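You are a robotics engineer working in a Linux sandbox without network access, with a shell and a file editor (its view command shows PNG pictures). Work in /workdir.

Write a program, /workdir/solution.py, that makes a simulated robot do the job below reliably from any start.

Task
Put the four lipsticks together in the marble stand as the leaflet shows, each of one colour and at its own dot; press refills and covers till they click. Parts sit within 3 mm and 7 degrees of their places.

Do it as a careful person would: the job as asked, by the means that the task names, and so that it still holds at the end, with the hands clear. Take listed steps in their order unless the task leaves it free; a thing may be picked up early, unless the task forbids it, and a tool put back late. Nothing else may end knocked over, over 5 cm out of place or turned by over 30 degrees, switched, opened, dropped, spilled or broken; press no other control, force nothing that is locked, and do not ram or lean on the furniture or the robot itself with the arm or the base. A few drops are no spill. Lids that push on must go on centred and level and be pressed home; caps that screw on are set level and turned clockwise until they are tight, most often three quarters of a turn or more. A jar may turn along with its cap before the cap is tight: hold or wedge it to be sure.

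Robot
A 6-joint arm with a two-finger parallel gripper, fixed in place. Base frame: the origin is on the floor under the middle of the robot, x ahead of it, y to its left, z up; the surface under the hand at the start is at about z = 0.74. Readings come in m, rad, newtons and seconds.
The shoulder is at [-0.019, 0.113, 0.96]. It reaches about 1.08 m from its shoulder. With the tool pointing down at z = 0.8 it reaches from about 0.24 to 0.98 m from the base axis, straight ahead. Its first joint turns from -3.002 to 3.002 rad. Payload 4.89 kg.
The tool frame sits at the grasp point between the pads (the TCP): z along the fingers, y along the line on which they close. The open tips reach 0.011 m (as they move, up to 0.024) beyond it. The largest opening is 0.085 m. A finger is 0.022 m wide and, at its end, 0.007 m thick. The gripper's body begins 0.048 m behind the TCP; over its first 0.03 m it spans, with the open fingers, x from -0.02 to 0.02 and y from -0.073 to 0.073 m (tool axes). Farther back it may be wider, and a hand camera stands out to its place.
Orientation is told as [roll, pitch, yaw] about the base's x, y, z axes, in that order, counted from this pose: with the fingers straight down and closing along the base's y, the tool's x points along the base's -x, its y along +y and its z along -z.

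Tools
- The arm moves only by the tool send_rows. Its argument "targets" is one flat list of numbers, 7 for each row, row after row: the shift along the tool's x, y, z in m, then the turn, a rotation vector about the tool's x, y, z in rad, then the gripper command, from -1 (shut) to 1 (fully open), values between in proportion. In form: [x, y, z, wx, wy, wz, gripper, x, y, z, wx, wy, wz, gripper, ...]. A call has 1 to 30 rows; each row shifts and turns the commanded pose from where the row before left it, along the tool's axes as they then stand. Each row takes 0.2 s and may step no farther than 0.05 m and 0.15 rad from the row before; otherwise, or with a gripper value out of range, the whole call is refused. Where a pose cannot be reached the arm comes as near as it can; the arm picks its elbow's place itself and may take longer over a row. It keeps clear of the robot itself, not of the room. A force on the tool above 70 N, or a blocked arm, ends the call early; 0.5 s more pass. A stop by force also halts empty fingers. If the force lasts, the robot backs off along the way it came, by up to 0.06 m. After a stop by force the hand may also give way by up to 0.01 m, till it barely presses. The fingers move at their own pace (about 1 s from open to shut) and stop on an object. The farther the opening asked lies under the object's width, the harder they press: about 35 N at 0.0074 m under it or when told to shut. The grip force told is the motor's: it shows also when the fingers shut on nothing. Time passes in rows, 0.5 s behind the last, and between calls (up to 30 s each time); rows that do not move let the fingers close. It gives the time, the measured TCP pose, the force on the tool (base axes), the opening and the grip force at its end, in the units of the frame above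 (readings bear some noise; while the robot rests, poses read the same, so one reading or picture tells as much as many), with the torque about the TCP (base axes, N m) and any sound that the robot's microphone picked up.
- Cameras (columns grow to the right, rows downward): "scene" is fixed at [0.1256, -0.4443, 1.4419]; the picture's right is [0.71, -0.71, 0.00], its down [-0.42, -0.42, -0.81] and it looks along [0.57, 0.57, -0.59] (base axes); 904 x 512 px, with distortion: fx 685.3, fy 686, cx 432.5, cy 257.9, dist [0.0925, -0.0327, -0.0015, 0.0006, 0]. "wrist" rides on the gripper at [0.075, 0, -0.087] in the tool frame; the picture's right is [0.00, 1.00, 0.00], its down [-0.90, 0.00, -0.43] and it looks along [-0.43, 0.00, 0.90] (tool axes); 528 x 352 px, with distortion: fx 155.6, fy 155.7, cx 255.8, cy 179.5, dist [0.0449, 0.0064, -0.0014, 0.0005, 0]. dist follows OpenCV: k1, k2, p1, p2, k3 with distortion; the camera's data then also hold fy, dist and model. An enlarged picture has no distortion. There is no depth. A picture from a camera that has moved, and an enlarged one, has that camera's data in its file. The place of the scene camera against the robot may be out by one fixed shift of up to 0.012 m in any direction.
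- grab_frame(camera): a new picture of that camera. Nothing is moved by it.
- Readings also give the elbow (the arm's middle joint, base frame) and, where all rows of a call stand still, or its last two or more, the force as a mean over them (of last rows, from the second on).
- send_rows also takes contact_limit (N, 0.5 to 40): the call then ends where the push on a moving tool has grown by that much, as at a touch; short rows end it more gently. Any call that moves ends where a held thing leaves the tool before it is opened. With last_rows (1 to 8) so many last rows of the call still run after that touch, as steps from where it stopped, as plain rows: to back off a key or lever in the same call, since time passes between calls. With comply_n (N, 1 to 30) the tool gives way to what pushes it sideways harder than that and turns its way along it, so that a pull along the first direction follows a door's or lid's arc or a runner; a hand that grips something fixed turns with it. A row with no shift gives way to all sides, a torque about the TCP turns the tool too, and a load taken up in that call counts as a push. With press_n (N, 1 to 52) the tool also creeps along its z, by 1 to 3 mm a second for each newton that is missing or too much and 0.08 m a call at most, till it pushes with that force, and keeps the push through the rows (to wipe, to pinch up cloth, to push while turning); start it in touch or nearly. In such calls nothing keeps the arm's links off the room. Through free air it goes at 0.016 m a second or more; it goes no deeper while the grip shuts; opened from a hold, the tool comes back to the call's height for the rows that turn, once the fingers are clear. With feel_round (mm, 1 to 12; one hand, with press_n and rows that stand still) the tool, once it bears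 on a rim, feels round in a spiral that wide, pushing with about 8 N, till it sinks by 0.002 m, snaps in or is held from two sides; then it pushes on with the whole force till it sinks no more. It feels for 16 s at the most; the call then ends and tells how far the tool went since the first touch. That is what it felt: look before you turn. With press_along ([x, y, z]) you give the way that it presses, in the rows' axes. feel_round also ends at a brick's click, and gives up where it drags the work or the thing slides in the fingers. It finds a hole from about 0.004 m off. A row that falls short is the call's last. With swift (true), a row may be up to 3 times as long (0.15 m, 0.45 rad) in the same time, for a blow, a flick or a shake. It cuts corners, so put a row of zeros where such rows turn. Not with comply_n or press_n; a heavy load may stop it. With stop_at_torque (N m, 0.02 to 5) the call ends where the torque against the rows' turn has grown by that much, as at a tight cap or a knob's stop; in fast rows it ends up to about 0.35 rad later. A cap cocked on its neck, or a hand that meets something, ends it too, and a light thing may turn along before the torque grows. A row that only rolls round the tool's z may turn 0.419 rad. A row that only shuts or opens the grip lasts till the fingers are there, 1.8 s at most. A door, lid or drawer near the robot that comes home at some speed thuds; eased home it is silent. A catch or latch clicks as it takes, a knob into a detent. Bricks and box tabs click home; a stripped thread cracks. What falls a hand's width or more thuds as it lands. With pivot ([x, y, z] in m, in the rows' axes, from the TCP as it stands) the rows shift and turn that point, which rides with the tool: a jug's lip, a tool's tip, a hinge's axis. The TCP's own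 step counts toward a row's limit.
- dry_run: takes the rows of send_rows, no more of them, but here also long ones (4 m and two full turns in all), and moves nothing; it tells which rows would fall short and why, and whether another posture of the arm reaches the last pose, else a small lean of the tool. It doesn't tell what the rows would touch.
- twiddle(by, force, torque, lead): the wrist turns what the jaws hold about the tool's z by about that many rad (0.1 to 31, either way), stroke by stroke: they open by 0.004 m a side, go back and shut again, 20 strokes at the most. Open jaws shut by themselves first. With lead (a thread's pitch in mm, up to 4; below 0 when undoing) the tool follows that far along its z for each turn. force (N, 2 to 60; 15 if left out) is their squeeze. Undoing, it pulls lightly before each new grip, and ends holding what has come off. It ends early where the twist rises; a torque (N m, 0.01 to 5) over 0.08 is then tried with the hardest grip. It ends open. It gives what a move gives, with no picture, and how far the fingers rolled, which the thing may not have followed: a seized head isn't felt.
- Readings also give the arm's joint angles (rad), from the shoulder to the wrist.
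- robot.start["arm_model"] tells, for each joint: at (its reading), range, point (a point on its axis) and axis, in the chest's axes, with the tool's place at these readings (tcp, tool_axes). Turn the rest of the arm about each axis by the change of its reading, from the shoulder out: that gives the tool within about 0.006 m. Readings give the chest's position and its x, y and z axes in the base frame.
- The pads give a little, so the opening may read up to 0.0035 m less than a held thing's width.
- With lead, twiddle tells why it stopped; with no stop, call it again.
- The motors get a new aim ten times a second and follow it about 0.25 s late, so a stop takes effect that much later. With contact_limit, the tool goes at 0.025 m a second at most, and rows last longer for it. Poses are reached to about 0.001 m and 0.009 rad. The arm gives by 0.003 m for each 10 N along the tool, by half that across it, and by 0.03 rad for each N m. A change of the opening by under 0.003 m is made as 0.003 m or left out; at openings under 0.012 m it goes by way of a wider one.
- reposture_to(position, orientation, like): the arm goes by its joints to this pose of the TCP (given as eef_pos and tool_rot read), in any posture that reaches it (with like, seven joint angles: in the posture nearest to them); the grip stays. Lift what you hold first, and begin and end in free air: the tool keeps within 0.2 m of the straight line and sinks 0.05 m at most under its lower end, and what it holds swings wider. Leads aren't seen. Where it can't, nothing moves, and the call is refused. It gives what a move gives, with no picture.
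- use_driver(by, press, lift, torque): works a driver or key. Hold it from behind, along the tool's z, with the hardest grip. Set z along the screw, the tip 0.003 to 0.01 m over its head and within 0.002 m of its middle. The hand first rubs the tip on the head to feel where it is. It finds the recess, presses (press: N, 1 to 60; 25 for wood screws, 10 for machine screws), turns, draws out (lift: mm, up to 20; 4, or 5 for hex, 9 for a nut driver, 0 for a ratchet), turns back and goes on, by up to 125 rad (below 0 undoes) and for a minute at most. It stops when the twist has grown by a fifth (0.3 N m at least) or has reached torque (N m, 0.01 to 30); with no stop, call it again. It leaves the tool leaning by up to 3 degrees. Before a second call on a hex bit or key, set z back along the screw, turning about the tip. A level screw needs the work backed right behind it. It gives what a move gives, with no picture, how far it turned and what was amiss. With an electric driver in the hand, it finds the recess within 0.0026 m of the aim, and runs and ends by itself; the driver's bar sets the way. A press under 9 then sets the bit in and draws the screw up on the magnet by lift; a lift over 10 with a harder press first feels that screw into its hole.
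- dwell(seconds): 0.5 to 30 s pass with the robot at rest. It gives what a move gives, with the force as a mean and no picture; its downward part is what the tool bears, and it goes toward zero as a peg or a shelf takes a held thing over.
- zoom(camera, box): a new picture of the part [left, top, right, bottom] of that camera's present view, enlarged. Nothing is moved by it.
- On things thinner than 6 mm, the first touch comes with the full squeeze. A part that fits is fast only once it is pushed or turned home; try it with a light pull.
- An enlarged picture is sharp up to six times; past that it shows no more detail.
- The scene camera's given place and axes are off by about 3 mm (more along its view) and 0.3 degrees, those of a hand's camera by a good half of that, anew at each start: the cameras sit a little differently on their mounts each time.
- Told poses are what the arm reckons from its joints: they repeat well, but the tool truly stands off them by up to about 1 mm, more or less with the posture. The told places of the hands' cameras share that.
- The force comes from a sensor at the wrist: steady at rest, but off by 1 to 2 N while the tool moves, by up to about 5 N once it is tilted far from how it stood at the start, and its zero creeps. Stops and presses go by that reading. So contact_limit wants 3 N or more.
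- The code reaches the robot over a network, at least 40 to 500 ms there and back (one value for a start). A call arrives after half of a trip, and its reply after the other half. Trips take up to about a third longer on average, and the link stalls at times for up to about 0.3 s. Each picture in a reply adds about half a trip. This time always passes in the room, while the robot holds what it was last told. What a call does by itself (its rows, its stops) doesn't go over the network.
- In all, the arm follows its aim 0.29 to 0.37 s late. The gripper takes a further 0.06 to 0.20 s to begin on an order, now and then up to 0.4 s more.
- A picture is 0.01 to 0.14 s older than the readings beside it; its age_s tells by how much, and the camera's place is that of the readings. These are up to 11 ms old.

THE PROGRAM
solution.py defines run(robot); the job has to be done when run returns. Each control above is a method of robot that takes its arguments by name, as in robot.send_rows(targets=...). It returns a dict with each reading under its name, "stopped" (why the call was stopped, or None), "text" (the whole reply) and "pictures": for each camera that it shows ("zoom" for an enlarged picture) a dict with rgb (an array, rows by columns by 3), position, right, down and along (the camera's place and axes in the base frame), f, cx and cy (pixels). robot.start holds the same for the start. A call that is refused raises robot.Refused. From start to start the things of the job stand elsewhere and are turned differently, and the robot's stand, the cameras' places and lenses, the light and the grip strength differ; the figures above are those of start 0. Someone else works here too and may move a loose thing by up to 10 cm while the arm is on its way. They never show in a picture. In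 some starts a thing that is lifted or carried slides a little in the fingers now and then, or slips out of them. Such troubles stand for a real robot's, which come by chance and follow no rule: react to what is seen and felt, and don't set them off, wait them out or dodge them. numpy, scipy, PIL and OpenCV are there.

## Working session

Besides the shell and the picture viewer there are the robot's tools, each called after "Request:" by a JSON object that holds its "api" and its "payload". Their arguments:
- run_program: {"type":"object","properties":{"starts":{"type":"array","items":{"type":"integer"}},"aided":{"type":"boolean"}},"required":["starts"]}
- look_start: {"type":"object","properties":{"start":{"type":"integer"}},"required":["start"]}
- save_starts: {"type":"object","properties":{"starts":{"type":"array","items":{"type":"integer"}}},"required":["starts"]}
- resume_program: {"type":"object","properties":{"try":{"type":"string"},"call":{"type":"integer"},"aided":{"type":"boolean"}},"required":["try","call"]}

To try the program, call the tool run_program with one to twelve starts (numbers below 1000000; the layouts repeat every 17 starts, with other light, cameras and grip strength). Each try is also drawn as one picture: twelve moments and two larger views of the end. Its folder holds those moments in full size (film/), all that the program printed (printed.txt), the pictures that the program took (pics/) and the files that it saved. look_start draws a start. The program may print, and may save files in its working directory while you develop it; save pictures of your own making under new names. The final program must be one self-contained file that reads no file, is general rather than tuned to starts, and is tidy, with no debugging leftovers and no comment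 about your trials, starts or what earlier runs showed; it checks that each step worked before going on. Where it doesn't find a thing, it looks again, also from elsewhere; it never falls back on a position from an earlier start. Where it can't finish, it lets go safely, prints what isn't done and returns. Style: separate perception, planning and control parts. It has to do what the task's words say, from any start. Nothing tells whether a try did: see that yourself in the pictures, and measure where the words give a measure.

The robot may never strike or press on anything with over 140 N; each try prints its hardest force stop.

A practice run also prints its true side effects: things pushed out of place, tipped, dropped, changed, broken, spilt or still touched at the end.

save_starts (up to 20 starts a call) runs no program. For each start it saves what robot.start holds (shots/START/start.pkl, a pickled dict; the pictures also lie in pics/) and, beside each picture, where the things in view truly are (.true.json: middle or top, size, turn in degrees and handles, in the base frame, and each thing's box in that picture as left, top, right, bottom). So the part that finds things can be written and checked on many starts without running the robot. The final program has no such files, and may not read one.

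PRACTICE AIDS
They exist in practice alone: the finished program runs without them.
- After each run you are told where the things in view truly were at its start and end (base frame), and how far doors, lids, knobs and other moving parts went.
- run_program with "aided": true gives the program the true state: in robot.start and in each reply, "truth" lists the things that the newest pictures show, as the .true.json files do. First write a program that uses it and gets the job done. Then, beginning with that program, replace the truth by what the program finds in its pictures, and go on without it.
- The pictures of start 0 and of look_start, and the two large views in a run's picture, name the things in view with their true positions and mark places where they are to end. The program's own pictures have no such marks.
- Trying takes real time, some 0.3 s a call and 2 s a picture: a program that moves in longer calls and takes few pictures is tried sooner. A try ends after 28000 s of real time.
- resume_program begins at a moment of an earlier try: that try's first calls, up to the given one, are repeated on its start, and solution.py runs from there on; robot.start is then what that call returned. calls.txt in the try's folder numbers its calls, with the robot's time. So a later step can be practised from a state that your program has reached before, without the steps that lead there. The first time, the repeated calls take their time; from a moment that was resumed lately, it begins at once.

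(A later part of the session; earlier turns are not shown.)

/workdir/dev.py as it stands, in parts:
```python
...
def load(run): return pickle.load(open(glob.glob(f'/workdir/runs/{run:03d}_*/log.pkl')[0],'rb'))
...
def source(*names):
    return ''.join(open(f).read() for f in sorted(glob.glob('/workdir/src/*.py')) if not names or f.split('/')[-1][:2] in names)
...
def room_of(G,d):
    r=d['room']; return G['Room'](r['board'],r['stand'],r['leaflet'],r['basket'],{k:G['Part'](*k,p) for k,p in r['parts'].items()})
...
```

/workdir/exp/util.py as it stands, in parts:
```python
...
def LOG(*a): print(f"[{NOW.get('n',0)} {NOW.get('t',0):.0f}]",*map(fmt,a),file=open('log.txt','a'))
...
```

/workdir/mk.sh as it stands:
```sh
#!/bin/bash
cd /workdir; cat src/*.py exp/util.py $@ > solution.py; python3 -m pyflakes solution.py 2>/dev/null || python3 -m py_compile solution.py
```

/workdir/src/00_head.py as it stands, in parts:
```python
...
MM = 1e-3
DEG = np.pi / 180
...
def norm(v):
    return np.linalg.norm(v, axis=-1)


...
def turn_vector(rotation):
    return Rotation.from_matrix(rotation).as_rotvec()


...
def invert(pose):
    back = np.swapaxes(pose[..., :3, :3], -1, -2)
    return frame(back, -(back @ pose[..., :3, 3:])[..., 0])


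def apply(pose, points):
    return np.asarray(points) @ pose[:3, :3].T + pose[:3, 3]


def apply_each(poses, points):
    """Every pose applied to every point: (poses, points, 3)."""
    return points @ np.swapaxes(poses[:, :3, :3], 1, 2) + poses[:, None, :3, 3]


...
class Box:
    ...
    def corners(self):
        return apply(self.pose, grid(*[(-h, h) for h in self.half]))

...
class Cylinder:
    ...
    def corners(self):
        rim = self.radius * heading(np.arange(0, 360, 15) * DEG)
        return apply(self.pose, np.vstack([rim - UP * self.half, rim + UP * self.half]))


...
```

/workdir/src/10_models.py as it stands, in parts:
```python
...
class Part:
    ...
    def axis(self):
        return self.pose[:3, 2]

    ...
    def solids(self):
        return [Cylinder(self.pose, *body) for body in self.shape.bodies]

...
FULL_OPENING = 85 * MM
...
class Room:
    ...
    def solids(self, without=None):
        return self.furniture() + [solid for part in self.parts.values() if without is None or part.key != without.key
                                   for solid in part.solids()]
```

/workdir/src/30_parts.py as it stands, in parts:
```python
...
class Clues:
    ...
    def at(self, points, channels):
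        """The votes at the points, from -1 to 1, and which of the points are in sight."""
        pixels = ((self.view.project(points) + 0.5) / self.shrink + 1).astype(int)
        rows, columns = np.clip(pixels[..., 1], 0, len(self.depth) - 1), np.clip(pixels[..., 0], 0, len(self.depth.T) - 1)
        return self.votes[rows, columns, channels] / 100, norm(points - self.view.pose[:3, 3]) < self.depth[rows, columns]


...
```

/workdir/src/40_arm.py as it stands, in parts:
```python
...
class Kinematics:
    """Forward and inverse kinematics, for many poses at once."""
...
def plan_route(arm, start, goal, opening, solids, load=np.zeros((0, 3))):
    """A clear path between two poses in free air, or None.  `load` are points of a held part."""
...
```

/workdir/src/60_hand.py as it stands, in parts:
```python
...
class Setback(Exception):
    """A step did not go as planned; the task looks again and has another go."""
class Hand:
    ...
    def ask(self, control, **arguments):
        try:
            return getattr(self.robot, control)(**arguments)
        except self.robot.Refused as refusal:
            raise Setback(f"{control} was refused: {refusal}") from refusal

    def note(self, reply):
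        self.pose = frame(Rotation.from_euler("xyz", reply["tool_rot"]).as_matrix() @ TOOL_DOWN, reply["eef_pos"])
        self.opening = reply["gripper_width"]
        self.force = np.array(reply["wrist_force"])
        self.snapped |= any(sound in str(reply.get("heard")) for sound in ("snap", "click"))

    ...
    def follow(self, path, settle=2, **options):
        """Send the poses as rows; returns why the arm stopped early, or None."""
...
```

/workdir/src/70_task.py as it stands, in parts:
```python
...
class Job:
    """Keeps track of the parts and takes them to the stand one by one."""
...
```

```bash
cd /workdir && grep -A32 "== case-orange 1" runs/023_start107/log.txt | grep -v height | cut -c1-170; grep -h END runs/023*/log.txt; cat > my/slips.py <<'E'
import glob,re
for f in sorted(glob.glob('/workdir/runs/02[0-9]_*/log.txt')):
    L=open(f).read().split('\n')
    for i,l in enumerate(L):
        if '!' in l and 'left the tool' in l:
            j=max(k for k in range(i) if ' shut ' in L[k]); g=max(k for k in range(i) if ' grasp ' in L[k]); e=max(k for k in range(i) if ' == ' in L[k])
            t=lambda s:float(s.split()[1][:-1]); n=lambda s:int(s.split()[0][1:])
            print(f.split('/')[3],L[e].split('==')[1],'dt',t(l)-t(L[j]),'calls',n(l)-n(L[j]),re.search(r'row \d+',l)[0],L[g].split('grasp')[1][-38:])
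E
python3 my/slips.py
```

```text
[130 151] == case-orange 1
[136 160] checked case-orange 0.82 0.93 0.93
[136 160] look case-orange d[0.5, -0.8, 0.0] 1.0deg 
[140 166] checked case-orange 0.84 0.92 0.87
[140 166] look case-orange d[0.0, -0.0, 0.0] 0.2deg 
[140 166] grasp 1.3(a105A r-0 g5.0 d5.0 h20 w21)
[143 172] down d[-0.2, -0.4, -0.4] 0.2deg [-0.8, 0.3, 0.2]
[144 174] shut 0.0209 [-0.8, 0.4, 0.6]
[149 184] held d[-0.6, -0.1, -0.8] 1.4deg 0.98 0.0209 
[151 190] laid d[-0.5, 0.0, -0.5] 0.2deg [-0.8, -0.5, 3.0]
[153 193] == case-orange 2
[158 200] checked case-orange 0.91 0.92 0.98
[158 200] look case-orange d[0.7, -0.5, 0.5] 0.2deg 
[162 206] checked case-orange 0.77 0.84 0.90
[162 206] checked case-orange 0.77 0.84 0.89
[162 206] look case-orange d[0.2, 0.0, 0.0] 0.2deg 
[162 206] grasp 2.4(a60A r0 g5.0 d9.1 h29 w21)
[165 213] down d[0.7, -0.2, -0.4] 0.1deg [-0.3, 0.6, 1.4]
[166 214] shut 0.0209 [-0.8, 0.6, 2.2]
[167 216]    ! ['stopped in row 6: the held thing left the tool; the commanded pose is now the measured one']
[167 216] SETBACK orange case it slipped out 
[170 220] == case-orange 3
[173 226] inspect d[0.2, 0.2, -0.0] 0.0deg 1.00
[267 274] survey 12 11
[273 292] checked case-orange 0.75 0.88 0.98
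[273 292] checked case-orange 0.83 0.89 0.99
[273 292] look case-orange d[1.5, 0.2, 0.0] 0.5deg 
[277 298] checked case-orange 0.67 0.81 0.81
[277 298] checked case-orange 0.67 0.81 0.81
--
[948 790] == case-orange 10
[951 794] inspect d[-0.1, 0.2, -0.0] 0.0deg 0.98
[1050 844] survey 11 11
[1050 844] SETBACK orange case it was not found 
[1051 855] == case-orange 11
[1054 859] inspect d[0.1, -0.1, -0.0] 0.0deg 0.98
[1153 908] survey 11 11
[1153 908] SETBACK orange case it was not found 
[1154 919] == case-orange 12
[1157 923] inspect d[0.1, 0.1, -0.0] 0.0deg 0.99
[1253 971] survey 11 11
[1253 971] SETBACK orange case it was not found 
[1254 982] == case-orange 13
[1257 985] inspect d[-0.2, 0.2, -0.0] 0.0deg 0.98
[1356 1034] survey 11 11
[1356 1034] SETBACK orange case it was not found 
[1357 1046] == case-orange 14
[1360 1049] inspect d[0.2, -0.1, -0.0] 0.0deg 0.98
[1459 1097] survey 11 11
[1459 1097] SETBACK orange case it was not found 
[1460 1109] == case-orange 15
[1463 1113] inspect d[-0.2, -0.0, -0.0] 0.0deg 0.98
[1557 1161] survey 11 11
[1557 1161] SETBACK orange case it was not found 
[1558 1173] == case-orange 16
[1561 1176] inspect d[-0.0, -0.1, -0.0] 0.0deg 0.98
[1660 1226] survey 11 11
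[1660 1226] SETBACK orange case it was not found 
[1661 1239] == refill-red 1
[1666 1245] checked refill-red 0.95 0.84 0.90
[1666 1245] look refill-red d[-0.1, 0.3, 0.0] 0.2deg 
[1670 1250] checked refill-red 0.72 0.80 0.78
[1670 1250] checked refill-red 0.72 0.81 0.78
[1670 1250] look refill-red d[0.1, 0.1, 0.0] 0.2deg 
[1670 1250] grasp 2.7(a75B r-0 g5.0 d5.0 h32 w17)
[1673 1257] down d[0.2, 0.1, -1.4] 0.4deg [1.2, 1.5, 2.4]
[1674 1258] shut 0.0167 [1.1, 1.0, 2.7]
[1679 1268] held d[0.3, 0.0, -0.0] 0.4deg 0.98 0.0167 
[1680 1268] stand d[-0.1, 0.9, 0.1] 0.0deg 0.30
[1683 1276] inspect d[-0.1, 0.0, -0.0] 0.0deg 0.99
[1686 1284] held d[-0.2, 0.2, -0.5] 1.0deg 0.97 0.0167 
[1687 1284] stand d[0.2, 0.9, 0.1] 0.0deg 0.30
[1689 1288] over d[0.3, -0.4, -0.4] 0.2deg 
[1690 1290] slide 3.87 [0.5, -0.2] [0.8, -0.9, 2.4]
[1691 1291] push -0.30 [0.5, -0.9, 9.6] False
[1692 1293] push -0.50 [0.3, -1.2, 14.6] False
[1693 1294]    ! ['heard: snap']
[509 877] END cpu 60.79 rss 289
[642 1023] END cpu 81.76 rss 413
[801 1129] END cpu 104.18 rss 368
[1096 1321] END cpu 155.31 rss 471
[540 905] END cpu 67.86 rss 379
[561 852] END cpu 73.07 rss 374
[510 857] END cpu 61.66 rss 289
[2151 1853] END cpu 276.71 rss 583
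[695 1052] END cpu 79.89 rss 382
[506 828] END cpu 62.07 rss 278
[588 1058] END cpu 67.66 rss 289
[663 1201] END cpu 80.40 rss 318
020_start1  refill-red 4 dt 4.0 calls 2 row 5 alse 5.0(a90B r-23 g1.3 d-1.2 h32 w17)
020_start11  refill-pink 1 dt 8.0 calls 2 row 26 False 2.1(a105A r12 g5.0 d5.0 h35 w17)
020_start11  refill-orange 1 dt 5.0 calls 2 row 11  True 2.4(a30A r-1 g5.0 d7.1 h26 w17)
020_start11  refill-purple 1 dt 7.0 calls 2 row 20  False 1.5(a105A r2 g5.0 d5.0 h29 w17)
020_start11  cover-pink 2 dt 4.0 calls 2 row 7  True 1.6(a30A r0 g5.0 d9.1 h29 w21)
020_start3  refill-pink 1 dt 6.0 calls 2 row 15  False 3.4(a90A r2 g2.2 d5.0 h17 w17)
021_start11  case-pink 1 dt 8.0 calls 2 row 20  1.0(a45A r0 g5.0 d16.0 h29 w21)
021_start11  case-pink 2 dt 2.0 calls 1 row 5  1.5(a60A r-20 g5.0 d11.0 h29 w21)
021_start18  refill-pink 2 dt 5.0 calls 2 row 5  2.6(a45A r0 g5.0 d7.1 h29 w17)
021_start30  refill-orange 3 dt 7.0 calls 2 row 18  2.6(a45A r-0 g5.0 d7.1 h29 w17)
021_start30  refill-orange 4 dt 5.0 calls 2 row 8  3.0(a105B r-0 g5.0 d5.0 h5 w13)
021_start9  refill-orange 2 dt 8.0 calls 2 row 21  2.4(a30A r0 g5.0 d7.1 h26 w17)
023_start102  refill-orange 1 dt 7.0 calls 2 row 20  4.4(a45B r0 g5.0 d7.1 h29 w17)
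023_start102  cover-pink 1 dt 12.0 calls 3 row 9  2.2(a60A r-0 g5.0 d9.1 h35 w21)
023_start103  refill-pink 1 dt 8.0 calls 2 row 28  1.8(a105B r-0 g5.0 d5.0 h38 w17)
023_start103  cover-pink 2 dt 5.0 calls 2 row 8  1.6(a45A r-0 g5.0 d9.1 h32 w21)
023_start103  cover-purple 2 dt 6.0 calls 2 row 12  1.6(a45A r-0 g5.0 d9.1 h32 w21)
023_start107  case-orange 2 dt 2.0 calls 1 row 6  2.4(a60A r0 g5.0 d9.1 h29 w21)
023_start107  case-orange 3 dt 10.0 calls 2 row 30  2.8(a60B r-0 g5.0 d9.1 h29 w21)
023_start107  cover-purple 1 dt 6.0 calls 2 row 14  1.9(a45A r0 g5.0 d9.1 h32 w21)
023_start107  cover-purple 2 dt 5.0 calls 2 row 11  1.5(a90A r0 g5.0 d6.0 h24 w48)
```

View /workdir/runs/023_start107/film.png

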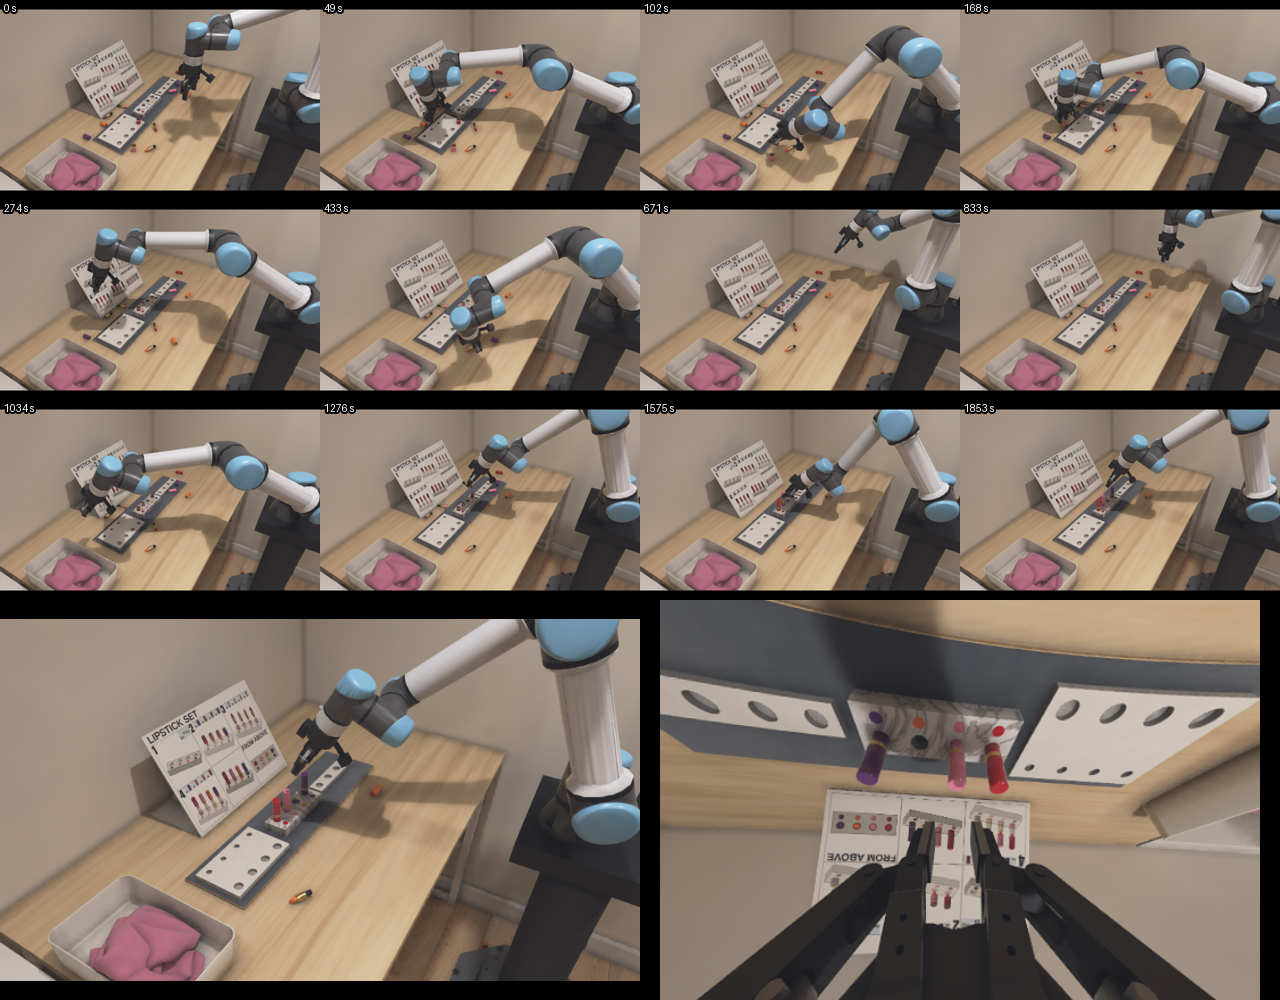

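```bash
cd /workdir && cat > my/carries.py <<'E'
from dev import *
out=[]
for f in sorted(glob.glob('runs/02[13]_*/log.pkl')):
    L=pickle.load(open(f,'rb')); V=L['views']
    for a,b in zip(V,V[1:]):
        if a['tag']=='pick' and b['tag']=='held' and a['key']==b['key']:
            out.append(dict(run=f.split('/')[1],key=b['key'],start=a['tool'],goal=b['tool'],pose=b['pose'],opening=b['opening'],room=b['room'],shoulder=L['shoulder']))
pickle.dump(out,open('my/carries.pkl','wb')); print(len(out))
E
./py my/carries.py
cat > my/t_carry.py <<'E'
from dev import *
exec(source('00','10','20','30','40','50'))
C=pickle.load(open('my/carries.pkl','rb')); R=[]; t=time.time()
for c in C:
    room=room_of(globals(),c); arm=Kinematics(c['shoulder']); held=Part(*c['key'],invert(c['goal'])@c['pose'])
    p=plan_route(arm,c['start'],c['goal'],c['opening'],room.solids(),held.corners()[::4])
    if p is None: print('none',c['run'],c['key']); continue
    pts=apply(invert(room.board),apply_each(p,held.corners()).reshape(-1,3)).reshape(len(p),-1,3)
    h=pts[...,2].min(1); x=pts[...,0].mean(1); aside=x[-1]<-0.1
    R.append((aside,len(p),h.mean(),h.max(),x.min(),(x<-0.09).sum(),(h*(x<-0.09)).sum(),h.sum(),norm(turn_vector(c['start'][:3,:3].T@c['goal'][:3,:3]))/DEG))
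R=np.array(R); print(time.time()-t)
np.set_printoptions(suppress=True,precision=3,linewidth=150)
print('rows hmean hmax xmin rowsfront hsumfront hsum turn')
for a in (0,1):
    r=R[R[:,0]==a][:,1:]; print('aside' if a else 'direct',len(r)); print(np.percentile(r,[10,50,90,100],axis=0)); print(r.mean(0))
E
./py my/t_carry.py
```

```text
313
76.22945833206177
rows hmean hmax xmin rowsfront hsumfront hsum turn
direct 261
[[ 23.      0.063   0.083  -0.218   0.      0.      1.627  45.141]
 [ 34.      0.079   0.142  -0.103   3.      0.206   2.732 107.124]
 [ 44.      0.111   0.183  -0.012  20.      1.309   4.237 158.587]
 [ 55.      0.139   0.244   0.008  34.      3.062   6.672 179.957]]
[ 33.425   0.084   0.141  -0.108   6.958   0.46    2.846 108.735]
aside 52
[[ 22.1     0.044   0.047  -0.26    8.      0.406   0.975  13.544]
 [ 32.5     0.054   0.074  -0.213  13.      0.672   1.871 106.863]
 [ 39.6     0.104   0.124  -0.179  18.      1.267   3.365 172.215]
 [ 49.      0.119   0.184  -0.178  20.      2.433   3.942 179.675]]
[ 31.212   0.065   0.081  -0.212  12.75    0.775   2.069 106.663]
```

```bash
cd /workdir && ls runs/023_start107/pics | sed -n '1,4p;160,172p' | tr '\n' ' '; ls runs/023_start107/pics | wc -l; sed -n '165,169p' runs/023_start107/calls.txt | cut -c1-200
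```

```text
000_scene.json 000_scene.png 000_wrist.json 000_wrist.png 1015_zoom.png 1016_zoom.json 1016_zoom.png 1017_zoom.json 1017_zoom.png 1018_zoom.json 1018_zoom.png 1019_zoom.json 1019_zoom.png 1020_zoom.json 1020_zoom.png 1022_zoom.json 1022_zoom.png 3288
165 212.6 s send_rows
166 213.9 s send_rows
167 215.6 s send_rows
168 217.1 s send_rows
169 218.5 s send_rows
```

```bash
cd /workdir && cat > exp/drops.py <<'E'

_go,_locate,_init=Job.go,Job.locate,Job.__init__
DR=dict(n=0,last=None,miss=0)
def go(self,goal):
    rng=DR.setdefault('rng',np.random.default_rng(int(abs(self.room.board[:3,3].sum()+self.white[0])*1e6)))
    if not self.held or DR['n']>=12 or norm((goal-self.hand.pose)[:3,3])<0.06 or rng.random()>0.6: return _go(self,goal)
    hand=self.hand
    path=plan_route(self.arm,hand.pose,goal,hand.opening,self.room.solids(),self.held.corners()[::4])
    if path is None or len(path)<8: return _go(self,goal)
    k=int(rng.integers(0,len(path)-3))
    if k>25: hand.follow(path[:k-20],settle=0); done=k-20
    else: done=0
    poses=np.array([hand.pose,*path[done:k+3]]); steps=invert(poses[:-1])@poses[1:]
    cmd=np.full(len(steps),-1.0); cmd[-3:]=2*(self.held_width+5*MM)/FULL_OPENING-1
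    hand.aim=self.held_width+5*MM
    hand.note(hand.ask('send_rows',targets=np.column_stack([steps[:,:3,3],turn_vector(steps[:,:3,:3]),cmd]).ravel().tolist()))
    p=self.held.at(invert(self.room.board)@path[k]@self.held.pose)
    DR['n']+=1; DR['last']=p; DR['miss']=0; self.held=None; self.tries[p.key]-=1
    hand.note(hand.ask('dwell',seconds=2))
    raise Setback('test drop')
def locate(self,key):
    p=DR['last']
    try: r=_locate(self,key)
    except Setback as e:
        if p and p.key==key:
            DR['miss']+=1
            if DR['miss']==2:
                LOG('DROP',key,*np.round(p.middle*1e3),p.corners()[:,2].min()*1e3,*p.axis,'lost',str(e)); DR['last']=None; self.tries[key]=99
        raise
    if p and p.key==key:
        q=r[0].at(invert(self.room.board)@r[0].pose)
        LOG('DROP',key,*np.round(p.middle*1e3),p.corners()[:,2].min()*1e3,*p.axis,'end',*np.round(q.middle*1e3),q.axis[2]); DR['last']=None
    return r
Job.go,Job.locate=go,locate
_keep=KEEP
def KEEP(views,tag,job,**k):
    if tag!='survey' or len(job.room.parts)<12: _keep(views,tag,job,**k)
_print=print
def print(*a,**k):
    if k or 'test drop' not in a[0]: _print(*a,**k)
E
./mk.sh exp/drops.py
```

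```text
(no output)
```

Request:
{"api": "run_program", "payload": {"starts": [204,207,209,210,211,215,216,220]}}

```text
start 204: the program ran to its end; ended at 2523 s after 2875 calls; force stops 0; side effects: none; picture: runs/024_start204/film.png
truly, at the start (base frame, m): lipstick case middle [0.75, 0.427, 0.758], turned 51.0 degrees; lipstick case middle [0.601, 0.389, 0.75], turned -91.0 degrees; lipstick case middle [0.849, 0.308, 0.75], turned 90.0 degrees; lipstick case middle [0.596, 0.312, 0.75], turned 93.0 degrees; lipstick refill middle [0.645, 0.258, 0.756], turned -18.0 degrees; lipstick cover middle [0.685, -0.126, 0.758], turned -21.0 degrees; lipstick refill middle [0.788, -0.073, 0.757], turned -63.0 degrees; lipstick cover middle [0.883, -0.224, 0.751], turned -179.0 degrees; lipstick refill middle [0.691, 0.457, 0.749], turned -71.0 degrees; lipstick cover middle [0.644, -0.084, 0.758], turned 83.0 degrees; lipstick refill middle [0.838, 0.203, 0.748], turned 113.0 degrees; lipstick cover middle [0.601, -0.145, 0.751], turned 176.0 degrees; lipstick stand middle [0.722, 0.065, 0.761], turned -90.0 degrees; lipstick work board middle [0.725, 0.065, 0.75], turned -90.0 degrees
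truly, at the end (base frame, m): lipstick case middle [0.73, 0.137, 0.776], turned 6.0 degrees; lipstick case middle [0.731, 0.09, 0.776], turned 129.0 degrees; lipstick case middle [0.731, 0.041, 0.776], turned 33.0 degrees; lipstick case middle [0.731, -0.006, 0.776], turned 110.0 degrees; lipstick cover middle [0.73, 0.137, 0.818], turned 153.0 degrees; lipstick cover middle [0.731, 0.09, 0.818], turned 41.0 degrees; lipstick cover middle [0.731, 0.041, 0.818], turned 176.0 degrees; lipstick cover middle [0.731, -0.006, 0.818], turned 25.0 degrees; lipstick stand middle [0.722, 0.065, 0.761], turned -90.0 degrees; lipstick work board middle [0.725, 0.065, 0.75], turned -90.0 degrees; lipstick leaflet middle [0.972, 0.049, 0.873], turned -90.0 degrees
red case: it was not found
red case: it has shifted
red case: it has shifted
red case: it is not seen in its place
orange case: it slipped out
red refill: it has moved
pink refill: it slipped out
orange refill: it slipped out
purple refill: it slipped out
pink cover: it slipped out

start 207: the program ran to its end; ended at 2179 s after 1492 calls; force stops 0; side effects: none; picture: runs/024_start207/film.png
truly, at the start (base frame, m): lipstick case middle [0.654, 0.424, 0.766], turned 127.0 degrees; lipstick case middle [0.596, 0.639, 0.758], turned 116.0 degrees; lipstick case middle [0.828, 0.698, 0.758], turned 102.0 degrees; lipstick case middle [0.68, 0.621, 0.769], turned -90.0 degrees; lipstick refill middle [0.613, 0.467, 0.75], turned -131.0 degrees; lipstick cover middle [0.66, 0.151, 0.759], turned 43.0 degrees; lipstick refill middle [0.792, 0.47, 0.757], turned 130.0 degrees; lipstick cover middle [0.678, 0.107, 0.759], turned 134.0 degrees; lipstick refill middle [0.742, 0.712, 0.756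], turned -84.0 degrees; lipstick cover middle [0.804, 0.125, 0.758], turned 113.0 degrees; lipstick refill middle [0.836, 0.373, 0.75], turned 33.0 degrees; lipstick cover middle [0.734, 0.017, 0.758], turned 90.0 degrees; lipstick stand middle [0.722, 0.365, 0.761], turned -90.0 degrees; lipstick work board middle [0.725, 0.365, 0.75], turned -90.0 degrees
truly, at the end (base frame, m): lipstick case middle [0.73, 0.437, 0.776], turned 127.0 degrees; lipstick case middle [0.73, 0.389, 0.776], turned 105.0 degrees; lipstick case middle [0.767, 0.399, 0.766], turned 61.0 degrees; lipstick case middle [0.725, 0.342, 0.783], turned -95.0 degrees; lipstick cover middle [0.73, 0.437, 0.818], turned 173.0 degrees; lipstick cover middle [0.73, 0.389, 0.818], turned 153.0 degrees; lipstick refill middle [0.742, 0.712, 0.756], turned -84.0 degrees; lipstick cover middle [0.804, 0.125, 0.758], turned 113.0 degrees; lipstick refill middle [0.836, 0.373, 0.75], turned 31.0 degrees; lipstick cover middle [0.734, 0.017, 0.759], turned 90.0 degrees; lipstick stand middle [0.722, 0.365, 0.761], turned -90.0 degrees; lipstick work board middle [0.725, 0.365, 0.75], turned -90.0 degrees; lipstick leaflet middle [0.98, 0.382, 0.873], turned -89.0 degrees
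orange case: it was not found
orange case: it was not found
purple case: it was not found
purple case: it was not found
pink cover: it has moved
pink cover: it has shifted
Not done: the orange case is not in its place.
Not done: the purple case is not in its place.
Not done: the orange refill is not in its place.
Not done: the purple refill is not in its place.
Not done: the orange cover is not in its place.
Not done: the purple cover is not in its place.

start 209: the program ran to its end; ended at 2883 s after 2479 calls; force stops 0; side effects: none; picture: runs/024_start209/film.png
truly, at the start (base frame, m): lipstick case middle [0.68, 0.413, 0.769], turned -69.0 degrees; lipstick case middle [0.605, 0.563, 0.758], turned 137.0 degrees; lipstick case middle [0.837, 0.505, 0.75], turned 83.0 degrees; lipstick case middle [0.848, 0.617, 0.75], turned 92.0 degrees; lipstick refill middle [0.597, 0.386, 0.749], turned 41.0 degrees; lipstick cover middle [0.737, -0.173, 0.751], turned -79.0 degrees; lipstick refill middle [0.846, 0.332, 0.748], turned 17.0 degrees; lipstick cover middle [0.668, 0.06, 0.758], turned -15.0 degrees; lipstick refill middle [0.544, 0.52, 0.749], turned -25.0 degrees; lipstick cover middle [0.571, 0.042, 0.751], turned -1.0 degrees; lipstick refill middle [0.864, 0.44, 0.749], turned 169.0 degrees; lipstick cover middle [0.679, -0.035, 0.758], turned 34.0 degrees; lipstick stand middle [0.722, 0.265, 0.761], turned -90.0 degrees; lipstick work board middle [0.725, 0.265, 0.75], turned -90.0 degrees
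truly, at the end (base frame, m): lipstick case middle [0.731, 0.337, 0.776], turned 86.0 degrees; lipstick case middle [0.555, 0.302, 0.75], turned 78.0 degrees; lipstick case middle [0.73, 0.241, 0.776], turned 91.0 degrees; lipstick case middle [0.731, 0.192, 0.776], turned 115.0 degrees; lipstick cover middle [0.731, 0.337, 0.818], turned 73.0 degrees; lipstick refill middle [0.525, 0.309, 0.75], turned -102.0 degrees; lipstick cover middle [0.67, 0.059, 0.759], turned -42.0 degrees; lipstick cover middle [0.73, 0.241, 0.818], turned -129.0 degrees; lipstick cover middle [0.731, 0.192, 0.818], turned 145.0 degrees; lipstick stand middle [0.722, 0.265, 0.761], turned -90.0 degrees; lipstick work board middle [0.725, 0.265, 0.75], turned -90.0 degrees; lipstick leaflet middle [0.98, 0.265, 0.873], turned -90.0 degrees
pink case: it is not seen in its place
pink case: it was not found
pink case: no clear way
pink case: no clear way
pink case: no clear way
pink case: no clear way
pink case: it has moved
pink case: no clear way
pink case: no clear way
pink case: no clear way
pink case: no clear way
pink case: no clear way
pink case: no clear way
pink case: no clear way
pink case: no clear way
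pink case: no clear way
pink refill: it is not seen in its place
Not done: the pink case is not in its place.
Not done: the pink refill is not in its place.
Not done: the pink cover is not in its place.

start 210: the program ran to its end; ended at 5231 s after 4735 calls; force stops 0; side effects: none; picture: runs/024_start210/film.png
truly, at the start (base frame, m): lipstick case middle [0.207, 0.645, 0.75], turned 135.0 degrees; lipstick case middle [0.016, 0.911, 0.758], turned 38.0 degrees; lipstick case middle [0.055, 0.804, 0.75], turned 135.0 degrees; lipstick case middle [0.166, 0.7, 0.75], turned 137.0 degrees; lipstick refill middle [0.159, 0.978, 0.757], turned -136.0 degrees; lipstick cover middle [0.438, 0.479, 0.758], turned 110.0 degrees; lipstick refill middle [0.493, 0.595, 0.757], turned -172.0 degrees; lipstick cover middle [0.394, 0.533, 0.759], turned -143.0 degrees; lipstick refill middle [0.085, 0.981, 0.748], turned 126.0 degrees; lipstick cover middle [0.615, 0.532, 0.758], turned 147.0 degrees; lipstick refill middle [0.282, 0.918, 0.748], turned -90.0 degrees; lipstick cover middle [0.592, 0.68, 0.75], turned 79.0 degrees
truly, at the end (base frame, m): lipstick case middle [0.277, 0.755, 0.776], turned 96.0 degrees; lipstick case middle [0.311, 0.721, 0.776], turned -7.0 degrees; lipstick case middle [0.345, 0.687, 0.776], turned -108.0 degrees; lipstick case middle [0.38, 0.653, 0.776], turned -137.0 degrees; lipstick refill middle [0.277, 0.755, 0.806], turned -88.0 degrees; lipstick cover middle [0.438, 0.479, 0.758], turned 110.0 degrees; lipstick cover middle [0.311, 0.721, 0.818], turned -46.0 degrees; lipstick cover middle [0.345, 0.687, 0.818], turned -146.0 degrees; lipstick refill middle [0.38, 0.653, 0.806], turned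 -161.0 degrees; lipstick cover middle [0.594, 0.681, 0.75], turned 79.0 degrees; lipstick leaflet middle [0.474, 0.907, 0.873], turned -53.0 degrees; lipstick stand middle [0.323, 0.698, 0.761], turned -45.0 degrees; lipstick work board middle [0.325, 0.7, 0.75], turned -45.0 degrees
orange refill: it slipped out
red case: it is not seen in its place
red case: it was not found
red case: it was not found
red case: it was not found
red case: it was not found
red case: it was not found
red case: it was not found
red case: it was not found
red case: it was not found
red case: it was not found
red case: it was not found
red case: it was not found
red case: the arm fell short
red case: the arm fell short
red case: the arm fell short
red case: the arm fell short
purple cover: it was not found
purple cover: it was not found
purple cover: it was not found
purple cover: it was not found
purple cover: it was not found
purple cover: it was not found
purple cover: it was not found
purple cover: it was not found
purple cover: it was not found
purple cover: it was not found
purple cover: it was not found
purple cover: it was not found
purple cover: it was not found
purple cover: it was not found
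purple cover: it was not found
purple cover: it was not found
Not done: the red case is not in its place.
Not done: the red cover is not in its place.
Not done: the purple cover is not in its place.

start 211: the program ran to its end; ended at 1992 s after 2088 calls; force stops 0; side effects: none; picture: runs/024_start211/film.png
truly, at the start (base frame, m): lipstick case middle [0.58, -0.324, 0.766], turned 157.0 degrees; lipstick case middle [0.788, -0.054, 0.758], turned -144.0 degrees; lipstick case middle [0.688, -0.176, 0.75], turned 46.0 degrees; lipstick case middle [0.667, -0.235, 0.766], turned -117.0 degrees; lipstick refill middle [0.901, -0.148, 0.748], turned 27.0 degrees; lipstick cover middle [0.425, -0.451, 0.755], turned 147.0 degrees; lipstick refill middle [0.828, -0.357, 0.748], turned -146.0 degrees; lipstick cover middle [0.622, -0.313, 0.759], turned -111.0 degrees; lipstick refill middle [0.891, -0.252, 0.756], turned 121.0 degrees; lipstick cover middle [0.491, -0.466, 0.759], turned 85.0 degrees; lipstick refill middle [0.804, -0.285, 0.781], turned -135.0 degrees; lipstick cover middle [0.387, -0.569, 0.759], turned -28.0 degrees; lipstick stand middle [0.627, -0.394, 0.761], turned -135.0 degrees; lipstick work board middle [0.629, -0.396, 0.75], turned -135.0 degrees
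truly, at the end (base frame, m): lipstick case middle [0.68, -0.351, 0.776], turned -130.0 degrees; lipstick case middle [0.647, -0.385, 0.776], turned 31.0 degrees; lipstick case middle [0.613, -0.42, 0.776], turned 20.0 degrees; lipstick case middle [0.58, -0.454, 0.776], turned 66.0 degrees; lipstick cover middle [0.68, -0.351, 0.818], turned 122.0 degrees; lipstick cover middle [0.647, -0.385, 0.818], turned 102.0 degrees; lipstick cover middle [0.613, -0.42, 0.818], turned 134.0 degrees; lipstick cover middle [0.58, -0.454, 0.818], turned 150.0 degrees; lipstick stand middle [0.624, -0.396, 0.761], turned -134.0 degrees; lipstick work board middle [0.629, -0.396, 0.75], turned -135.0 degrees; lipstick leaflet middle [0.818, -0.549, 0.873], turned -135.0 degrees
pink case: it was not found
orange refill: it has shifted

start 215: the program ran to its end; ended at 2139 s after 2176 calls; force stops 0; side effects: none; picture: runs/024_start215/film.png
truly, at the start (base frame, m): lipstick case middle [0.605, -0.012, 0.766], turned 50.0 degrees; lipstick case middle [0.59, 0.22, 0.766], turned 123.0 degrees; lipstick case middle [0.66, 0.304, 0.75], turned -175.0 degrees; lipstick case middle [0.787, 0.263, 0.75], turned -86.0 degrees; lipstick refill middle [0.765, 0.216, 0.756], turned 145.0 degrees; lipstick cover middle [0.657, -0.492, 0.751], turned 57.0 degrees; lipstick refill middle [0.783, -0.025, 0.75], turned -6.0 degrees; lipstick cover middle [0.61, -0.092, 0.759], turned 73.0 degrees; lipstick refill middle [0.488, 0.093, 0.749], turned -4.0 degrees; lipstick cover middle [0.584, -0.287, 0.758], turned 99.0 degrees; lipstick refill middle [0.778, -0.058, 0.753], turned 57.0 degrees; lipstick cover middle [0.729, -0.348, 0.759], turned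 -43.0 degrees
truly, at the end (base frame, m): lipstick case middle [0.682, -0.012, 0.776], turned -138.0 degrees; lipstick case middle [0.681, -0.061, 0.776], turned 19.0 degrees; lipstick case middle [0.681, -0.109, 0.776], turned 25.0 degrees; lipstick case middle [0.68, -0.157, 0.776], turned -9.0 degrees; lipstick cover middle [0.682, -0.012, 0.818], turned 12.0 degrees; lipstick cover middle [0.681, -0.061, 0.818], turned 154.0 degrees; lipstick cover middle [0.681, -0.109, 0.818], turned 154.0 degrees; lipstick cover middle [0.68, -0.157, 0.818], turned 161.0 degrees; lipstick stand middle [0.672, -0.085, 0.761], turned -90.0 degrees; lipstick work board middle [0.675, -0.085, 0.75], turned -90.0 degrees; lipstick leaflet middle [0.93, -0.085, 0.873], turned -90.0 degrees
pink refill: it slipped out
pink refill: it has moved

start 216: the program ran to its end; ended at 2172 s after 2077 calls; force stops 0; side effects: none; picture: runs/024_start216/film.png
truly, at the start (base frame, m): lipstick case middle [0.513, 0.52, 0.75], turned -91.0 degrees; lipstick case middle [0.535, 0.749, 0.758], turned -135.0 degrees; lipstick case middle [0.523, 0.477, 0.758], turned -36.0 degrees; lipstick case middle [0.58, 0.621, 0.769], turned -90.0 degrees; lipstick refill middle [0.734, 0.674, 0.75], turned 60.0 degrees; lipstick cover middle [0.546, 0.266, 0.759], turned -169.0 degrees; lipstick refill middle [0.739, 0.493, 0.748], turned -71.0 degrees; lipstick cover middle [0.479, 0.438, 0.751], turned -42.0 degrees; lipstick refill middle [0.736, 0.598, 0.748], turned -8.0 degrees; lipstick cover middle [0.659, 0.041, 0.758], turned 174.0 degrees; lipstick refill middle [0.759, 0.582, 0.748], turned -45.0 degrees; lipstick cover middle [0.707, 0.019, 0.758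], turned 26.0 degrees; lipstick stand middle [0.622, 0.365, 0.761], turned -90.0 degrees; lipstick work board middle [0.625, 0.365, 0.75], turned -90.0 degrees
truly, at the end (base frame, m): lipstick case middle [0.631, 0.437, 0.776], turned 117.0 degrees; lipstick case middle [0.631, 0.389, 0.776], turned -158.0 degrees; lipstick case middle [0.631, 0.341, 0.776], turned -23.0 degrees; lipstick case middle [0.632, 0.293, 0.776], turned -75.0 degrees; lipstick refill middle [0.616, 0.476, 0.756], turned -90.0 degrees; lipstick cover middle [0.546, 0.267, 0.759], turned -169.0 degrees; lipstick cover middle [0.631, 0.389, 0.818], turned -61.0 degrees; lipstick cover middle [0.631, 0.341, 0.818], turned -163.0 degrees; lipstick cover middle [0.632, 0.293, 0.818], turned -155.0 degrees; lipstick stand middle [0.622, 0.365, 0.761], turned -90.0 degrees; lipstick work board middle [0.625, 0.365, 0.75], turned -90.0 degrees; lipstick leaflet middle [0.88, 0.365, 0.873], turned -90.0 degrees
Not done: the red refill is not in its place.
Not done: the red cover is not in its place.

start 220: the program ran to its end; ended at 2417 s after 2504 calls; force stops 0; side effects: none; picture: runs/024_start220/film.png
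truly, at the start (base frame, m): lipstick case middle [0.377, 0.726, 0.758], turned -160.0 degrees; lipstick case middle [0.2, 0.634, 0.766], turned -128.0 degrees; lipstick case middle [0.228, 0.583, 0.758], turned -45.0 degrees; lipstick case middle [0.254, 0.637, 0.769], turned -45.0 degrees; lipstick refill middle [0.236, 0.446, 0.749], turned 49.0 degrees; lipstick cover middle [0.744, 0.297, 0.758], turned -108.0 degrees; lipstick refill middle [0.446, 0.624, 0.756], turned -161.0 degrees; lipstick cover middle [0.54, 0.296, 0.759], turned -135.0 degrees; lipstick refill middle [0.327, 0.737, 0.757], turned -137.0 degrees; lipstick cover middle [0.679, 0.216, 0.758], turned -156.0 degrees; lipstick refill middle [0.509, 0.613, 0.749], turned 101.0 degrees; lipstick cover middle [0.746, 0.434, 0.751], turned 67.0 degrees; lipstick work board middle [0.467, 0.488, 0.75], turned -45.0 degrees; lipstick stand middle [0.465, 0.486, 0.761], turned -45.0 degrees; washing basket middle [0.078, 0.876, 0.78], turned -45.0 degrees; pink pyjama shorts middle [0.062, 0.887, 0.781], its own corners (two of the hem, then the upper outer ends) [[0.02, 0.867, 0.745], [0.104, 0.794, 0.746], [0.187, 0.871, 0.745], [0.112, 0.978, 0.747]], the middle of its top edge [0.128, 0.86, 0.745], 17% lying open
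truly, at the end (base frame, m): lipstick case middle [0.421, 0.543, 0.776], turned 90.0 degrees; lipstick case middle [0.455, 0.509, 0.776], turned -115.0 degrees; lipstick case middle [0.489, 0.475, 0.776], turned -91.0 degrees; lipstick case middle [0.523, 0.441, 0.776], turned -127.0 degrees; lipstick cover middle [0.421, 0.543, 0.818], turned -39.0 degrees; lipstick cover middle [0.455, 0.509, 0.818], turned -167.0 degrees; lipstick cover middle [0.489, 0.475, 0.818], turned -132.0 degrees; lipstick cover middle [0.523, 0.441, 0.818], turned -143.0 degrees; lipstick stand middle [0.465, 0.486, 0.761], turned -45.0 degrees; lipstick work board middle [0.467, 0.488, 0.75], turned -45.0 degrees; lipstick leaflet middle [0.647, 0.668, 0.873], turned -45.0 degrees
purple refill: it has moved
red cover: it slipped out
pink cover: it slipped out
purple cover: it slipped out
```

```bash
cd /workdir; cat > my/drops.py <<'E'
import glob,sys,numpy as np
R=[]
for f in sorted(glob.glob(f'/workdir/runs/{sys.argv[1]}_*/log.txt')):
    for l in open(f):
        if ' DROP ' in l:
            w=l.split(); a=list(map(float,w[4:11]))
            if w[11]=='end':
                e=list(map(float,w[12:16])); R.append((w[3].split('-')[0],a,e))
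            else: print(f.split('/')[3],l.strip())
A=np.array([a+e for k,a,e in R]); K=np.array([k for k,a,e in R])
d=np.hypot(*(A[:,7:9]-A[:,:2]).T); h=A[:,3]; tilt=np.degrees(np.arcsin(np.abs(A[:,6])))
print(len(A),'dist pct',np.percentile(d,[25,50,75,90,100]).round())
for name,m in [('h<55',h<55),('55-85',(h>=55)&(h<85)),('h>85',h>=85),('tilt<20',tilt<20),('20-60',(tilt>=20)&(tilt<60)),('>60',tilt>=60),('front',A[:,0]<-95),('board',np.abs(A[:,0])<=95)]+[(k,K==k) for k in('case','refill','cover')]:
    if m.any(): print(name,m.sum(),np.percentile(d[m],[50,75,90,100]).round(),'min x',A[m,7].min())
for i in np.argsort(A[:,7])[:8]: print(K[i],A[i].round(2).tolist())
E
python3 my/drops.py 024; grep -h END runs/024*/log.txt; grep -c Traceback runs/024*/log.txt
```

```text
024_start207 [585 796] DROP case-orange 38.00 28.00 92.00 73.74 0.0016 -0.0030 1.00 lost it was not found
024_start207 [939 1283] DROP case-purple 10.00 -28.00 102.00 83.88 0.0017 -0.0012 1.00 lost it was not found
87 dist pct [ 12.  26.  42.  80. 362.]
h<55 27 [ 28.  39.  67. 362.] min x -374.0
55-85 39 [ 24.  37.  69. 114.] min x -271.0
h>85 21 [ 30.  58.  94. 198.] min x -176.0
tilt<20 34 [ 29.  52.  93. 265.] min x -271.0
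20-60 24 [ 35.  59. 100. 362.] min x -374.0
>60 29 [13. 30. 39. 58.] min x -119.0
front 25 [ 37.  54.  85. 265.] min x -271.0
board 59 [ 21.  37.  78. 362.] min x -374.0
case 43 [15. 30. 38. 91.] min x -271.0
refill 36 [ 37.  59. 112. 362.] min x -374.0
cover 8 [ 40.  62. 133. 265.] min x -264.0
refill [-57.0, -20.0, 73.0, 44.43, 0.47, -0.22, 0.86, -374.0, -194.0, 8.0, 0.0]
case [-232.0, 286.0, 71.0, 60.53, -0.78, 0.62, 0.0, -271.0, 339.0, 11.0, -0.0]
cover [-128.0, 33.0, 60.0, 49.28, -0.77, 0.64, -0.0, -264.0, -195.0, 10.0, -0.0]
case [-210.0, 228.0, 53.0, 42.95, 0.41, -0.91, -0.0, -242.0, 209.0, 11.0, -0.0]
refill [-193.0, 134.0, 53.0, 44.87, 0.07, -1.0, -0.01, -232.0, 135.0, 9.0, -0.0]
case [-123.0, 154.0, 61.0, 50.33, -0.93, 0.37, -0.04, -211.0, 179.0, 11.0, -0.0]
refill [-29.0, 12.0, 147.0, 138.04, -1.0, -0.03, 0.03, -176.0, 18.0, 9.0, -0.0]
case [-183.0, 161.0, 57.0, 36.54, 0.51, -0.22, -0.83, -174.0, 156.0, 18.0, -1.0]
[2875 2523] END cpu 382.09 rss 386
[1492 2178] END cpu 200.94 rss 443
[2479 2883] END cpu 487.92 rss 468
[4735 5231] END cpu 618.65 rss 488
[2088 1992] END cpu 292.24 rss 337
[2176 2138] END cpu 280.90 rss 349
[2077 2172] END cpu 327.10 rss 397
[2504 2417] END cpu 335.69 rss 402
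runs/024_start204/log.txt:0
runs/024_start207/log.txt:0
runs/024_start209/log.txt:0
runs/024_start210/log.txt:0
runs/024_start211/log.txt:0
runs/024_start215/log.txt:0
runs/024_start216/log.txt:0
runs/024_start220/log.txt:0
```

```bash
cd /workdir && f=runs/024_start210/log.txt; grep -n -B14 -A22 "== case-red" $f | sed -n '/height case-red.* 0\.[0-6]/,$p' | head -34 | cut -c1-150; echo ...; grep -B6 "fell short" $f | head -16 | cut -c1-260; echo ...; grep -A9 "== cover-purple [12]$" $f | cut -c1-120
```

```text
...
[2688 3042] height case-red -0.73 0.97
[2688 3042] height refill-pink -0.21 0.97
[2688 3042] height refill-orange -0.30 0.90
[2688 3042] height refill-purple -0.43 0.93
[2694 3051] checked case-red 0.81 -0.20 0.73
[2790 3128] survey 12 11
[2794 3148] SETBACK red case the arm fell short 
[2795 3149] == case-red 14
[2796 3153] SETBACK red case the arm fell short 
[2797 3155] == case-red 15
[2801 3161] SETBACK red case the arm fell short 
[2802 3163] == case-red 16
[2803 3166] SETBACK red case the arm fell short 
...
[3008 3466] == cover-purple 1
[3014 3479] checked cover-purple 0.20 0.32 0.29
[3014 3479] checked cover-purple 0.39 0.69 0.22
[3017 3485] inspect d[0.1, -0.2, -0.0] 0.0deg 0.98
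[3017 3485] height case-red -0.74 0.98
[3017 3485] height cover-pink -0.0471 0.90
[3017 3485] height cover-orange -0.48 0.90
[3017 3485] height cover-purple -0.54 0.32
[3017 3485] height cover-purple 27.09 0.25
[3017 3485] height refill-purple -0.20 0.93
--
[3121 3590] == cover-purple 2
[3124 3595] inspect d[-0.2, -0.0, -0.0] 0.0deg 0.98
[3124 3595] height refill-red -0.48 0.81
[3124 3595] height cover-pink 0.0395 0.93
[3124 3595] height cover-orange -0.44 0.86
[3124 3595] height cover-purple -0.27 0.32
[3124 3595] height cover-purple -0.27 0.32
[3124 3595] height refill-purple -0.40 0.97
[3223 3672] survey 12 11
[3229 3699] checked cover-purple 0.58 0.64 0.71
```

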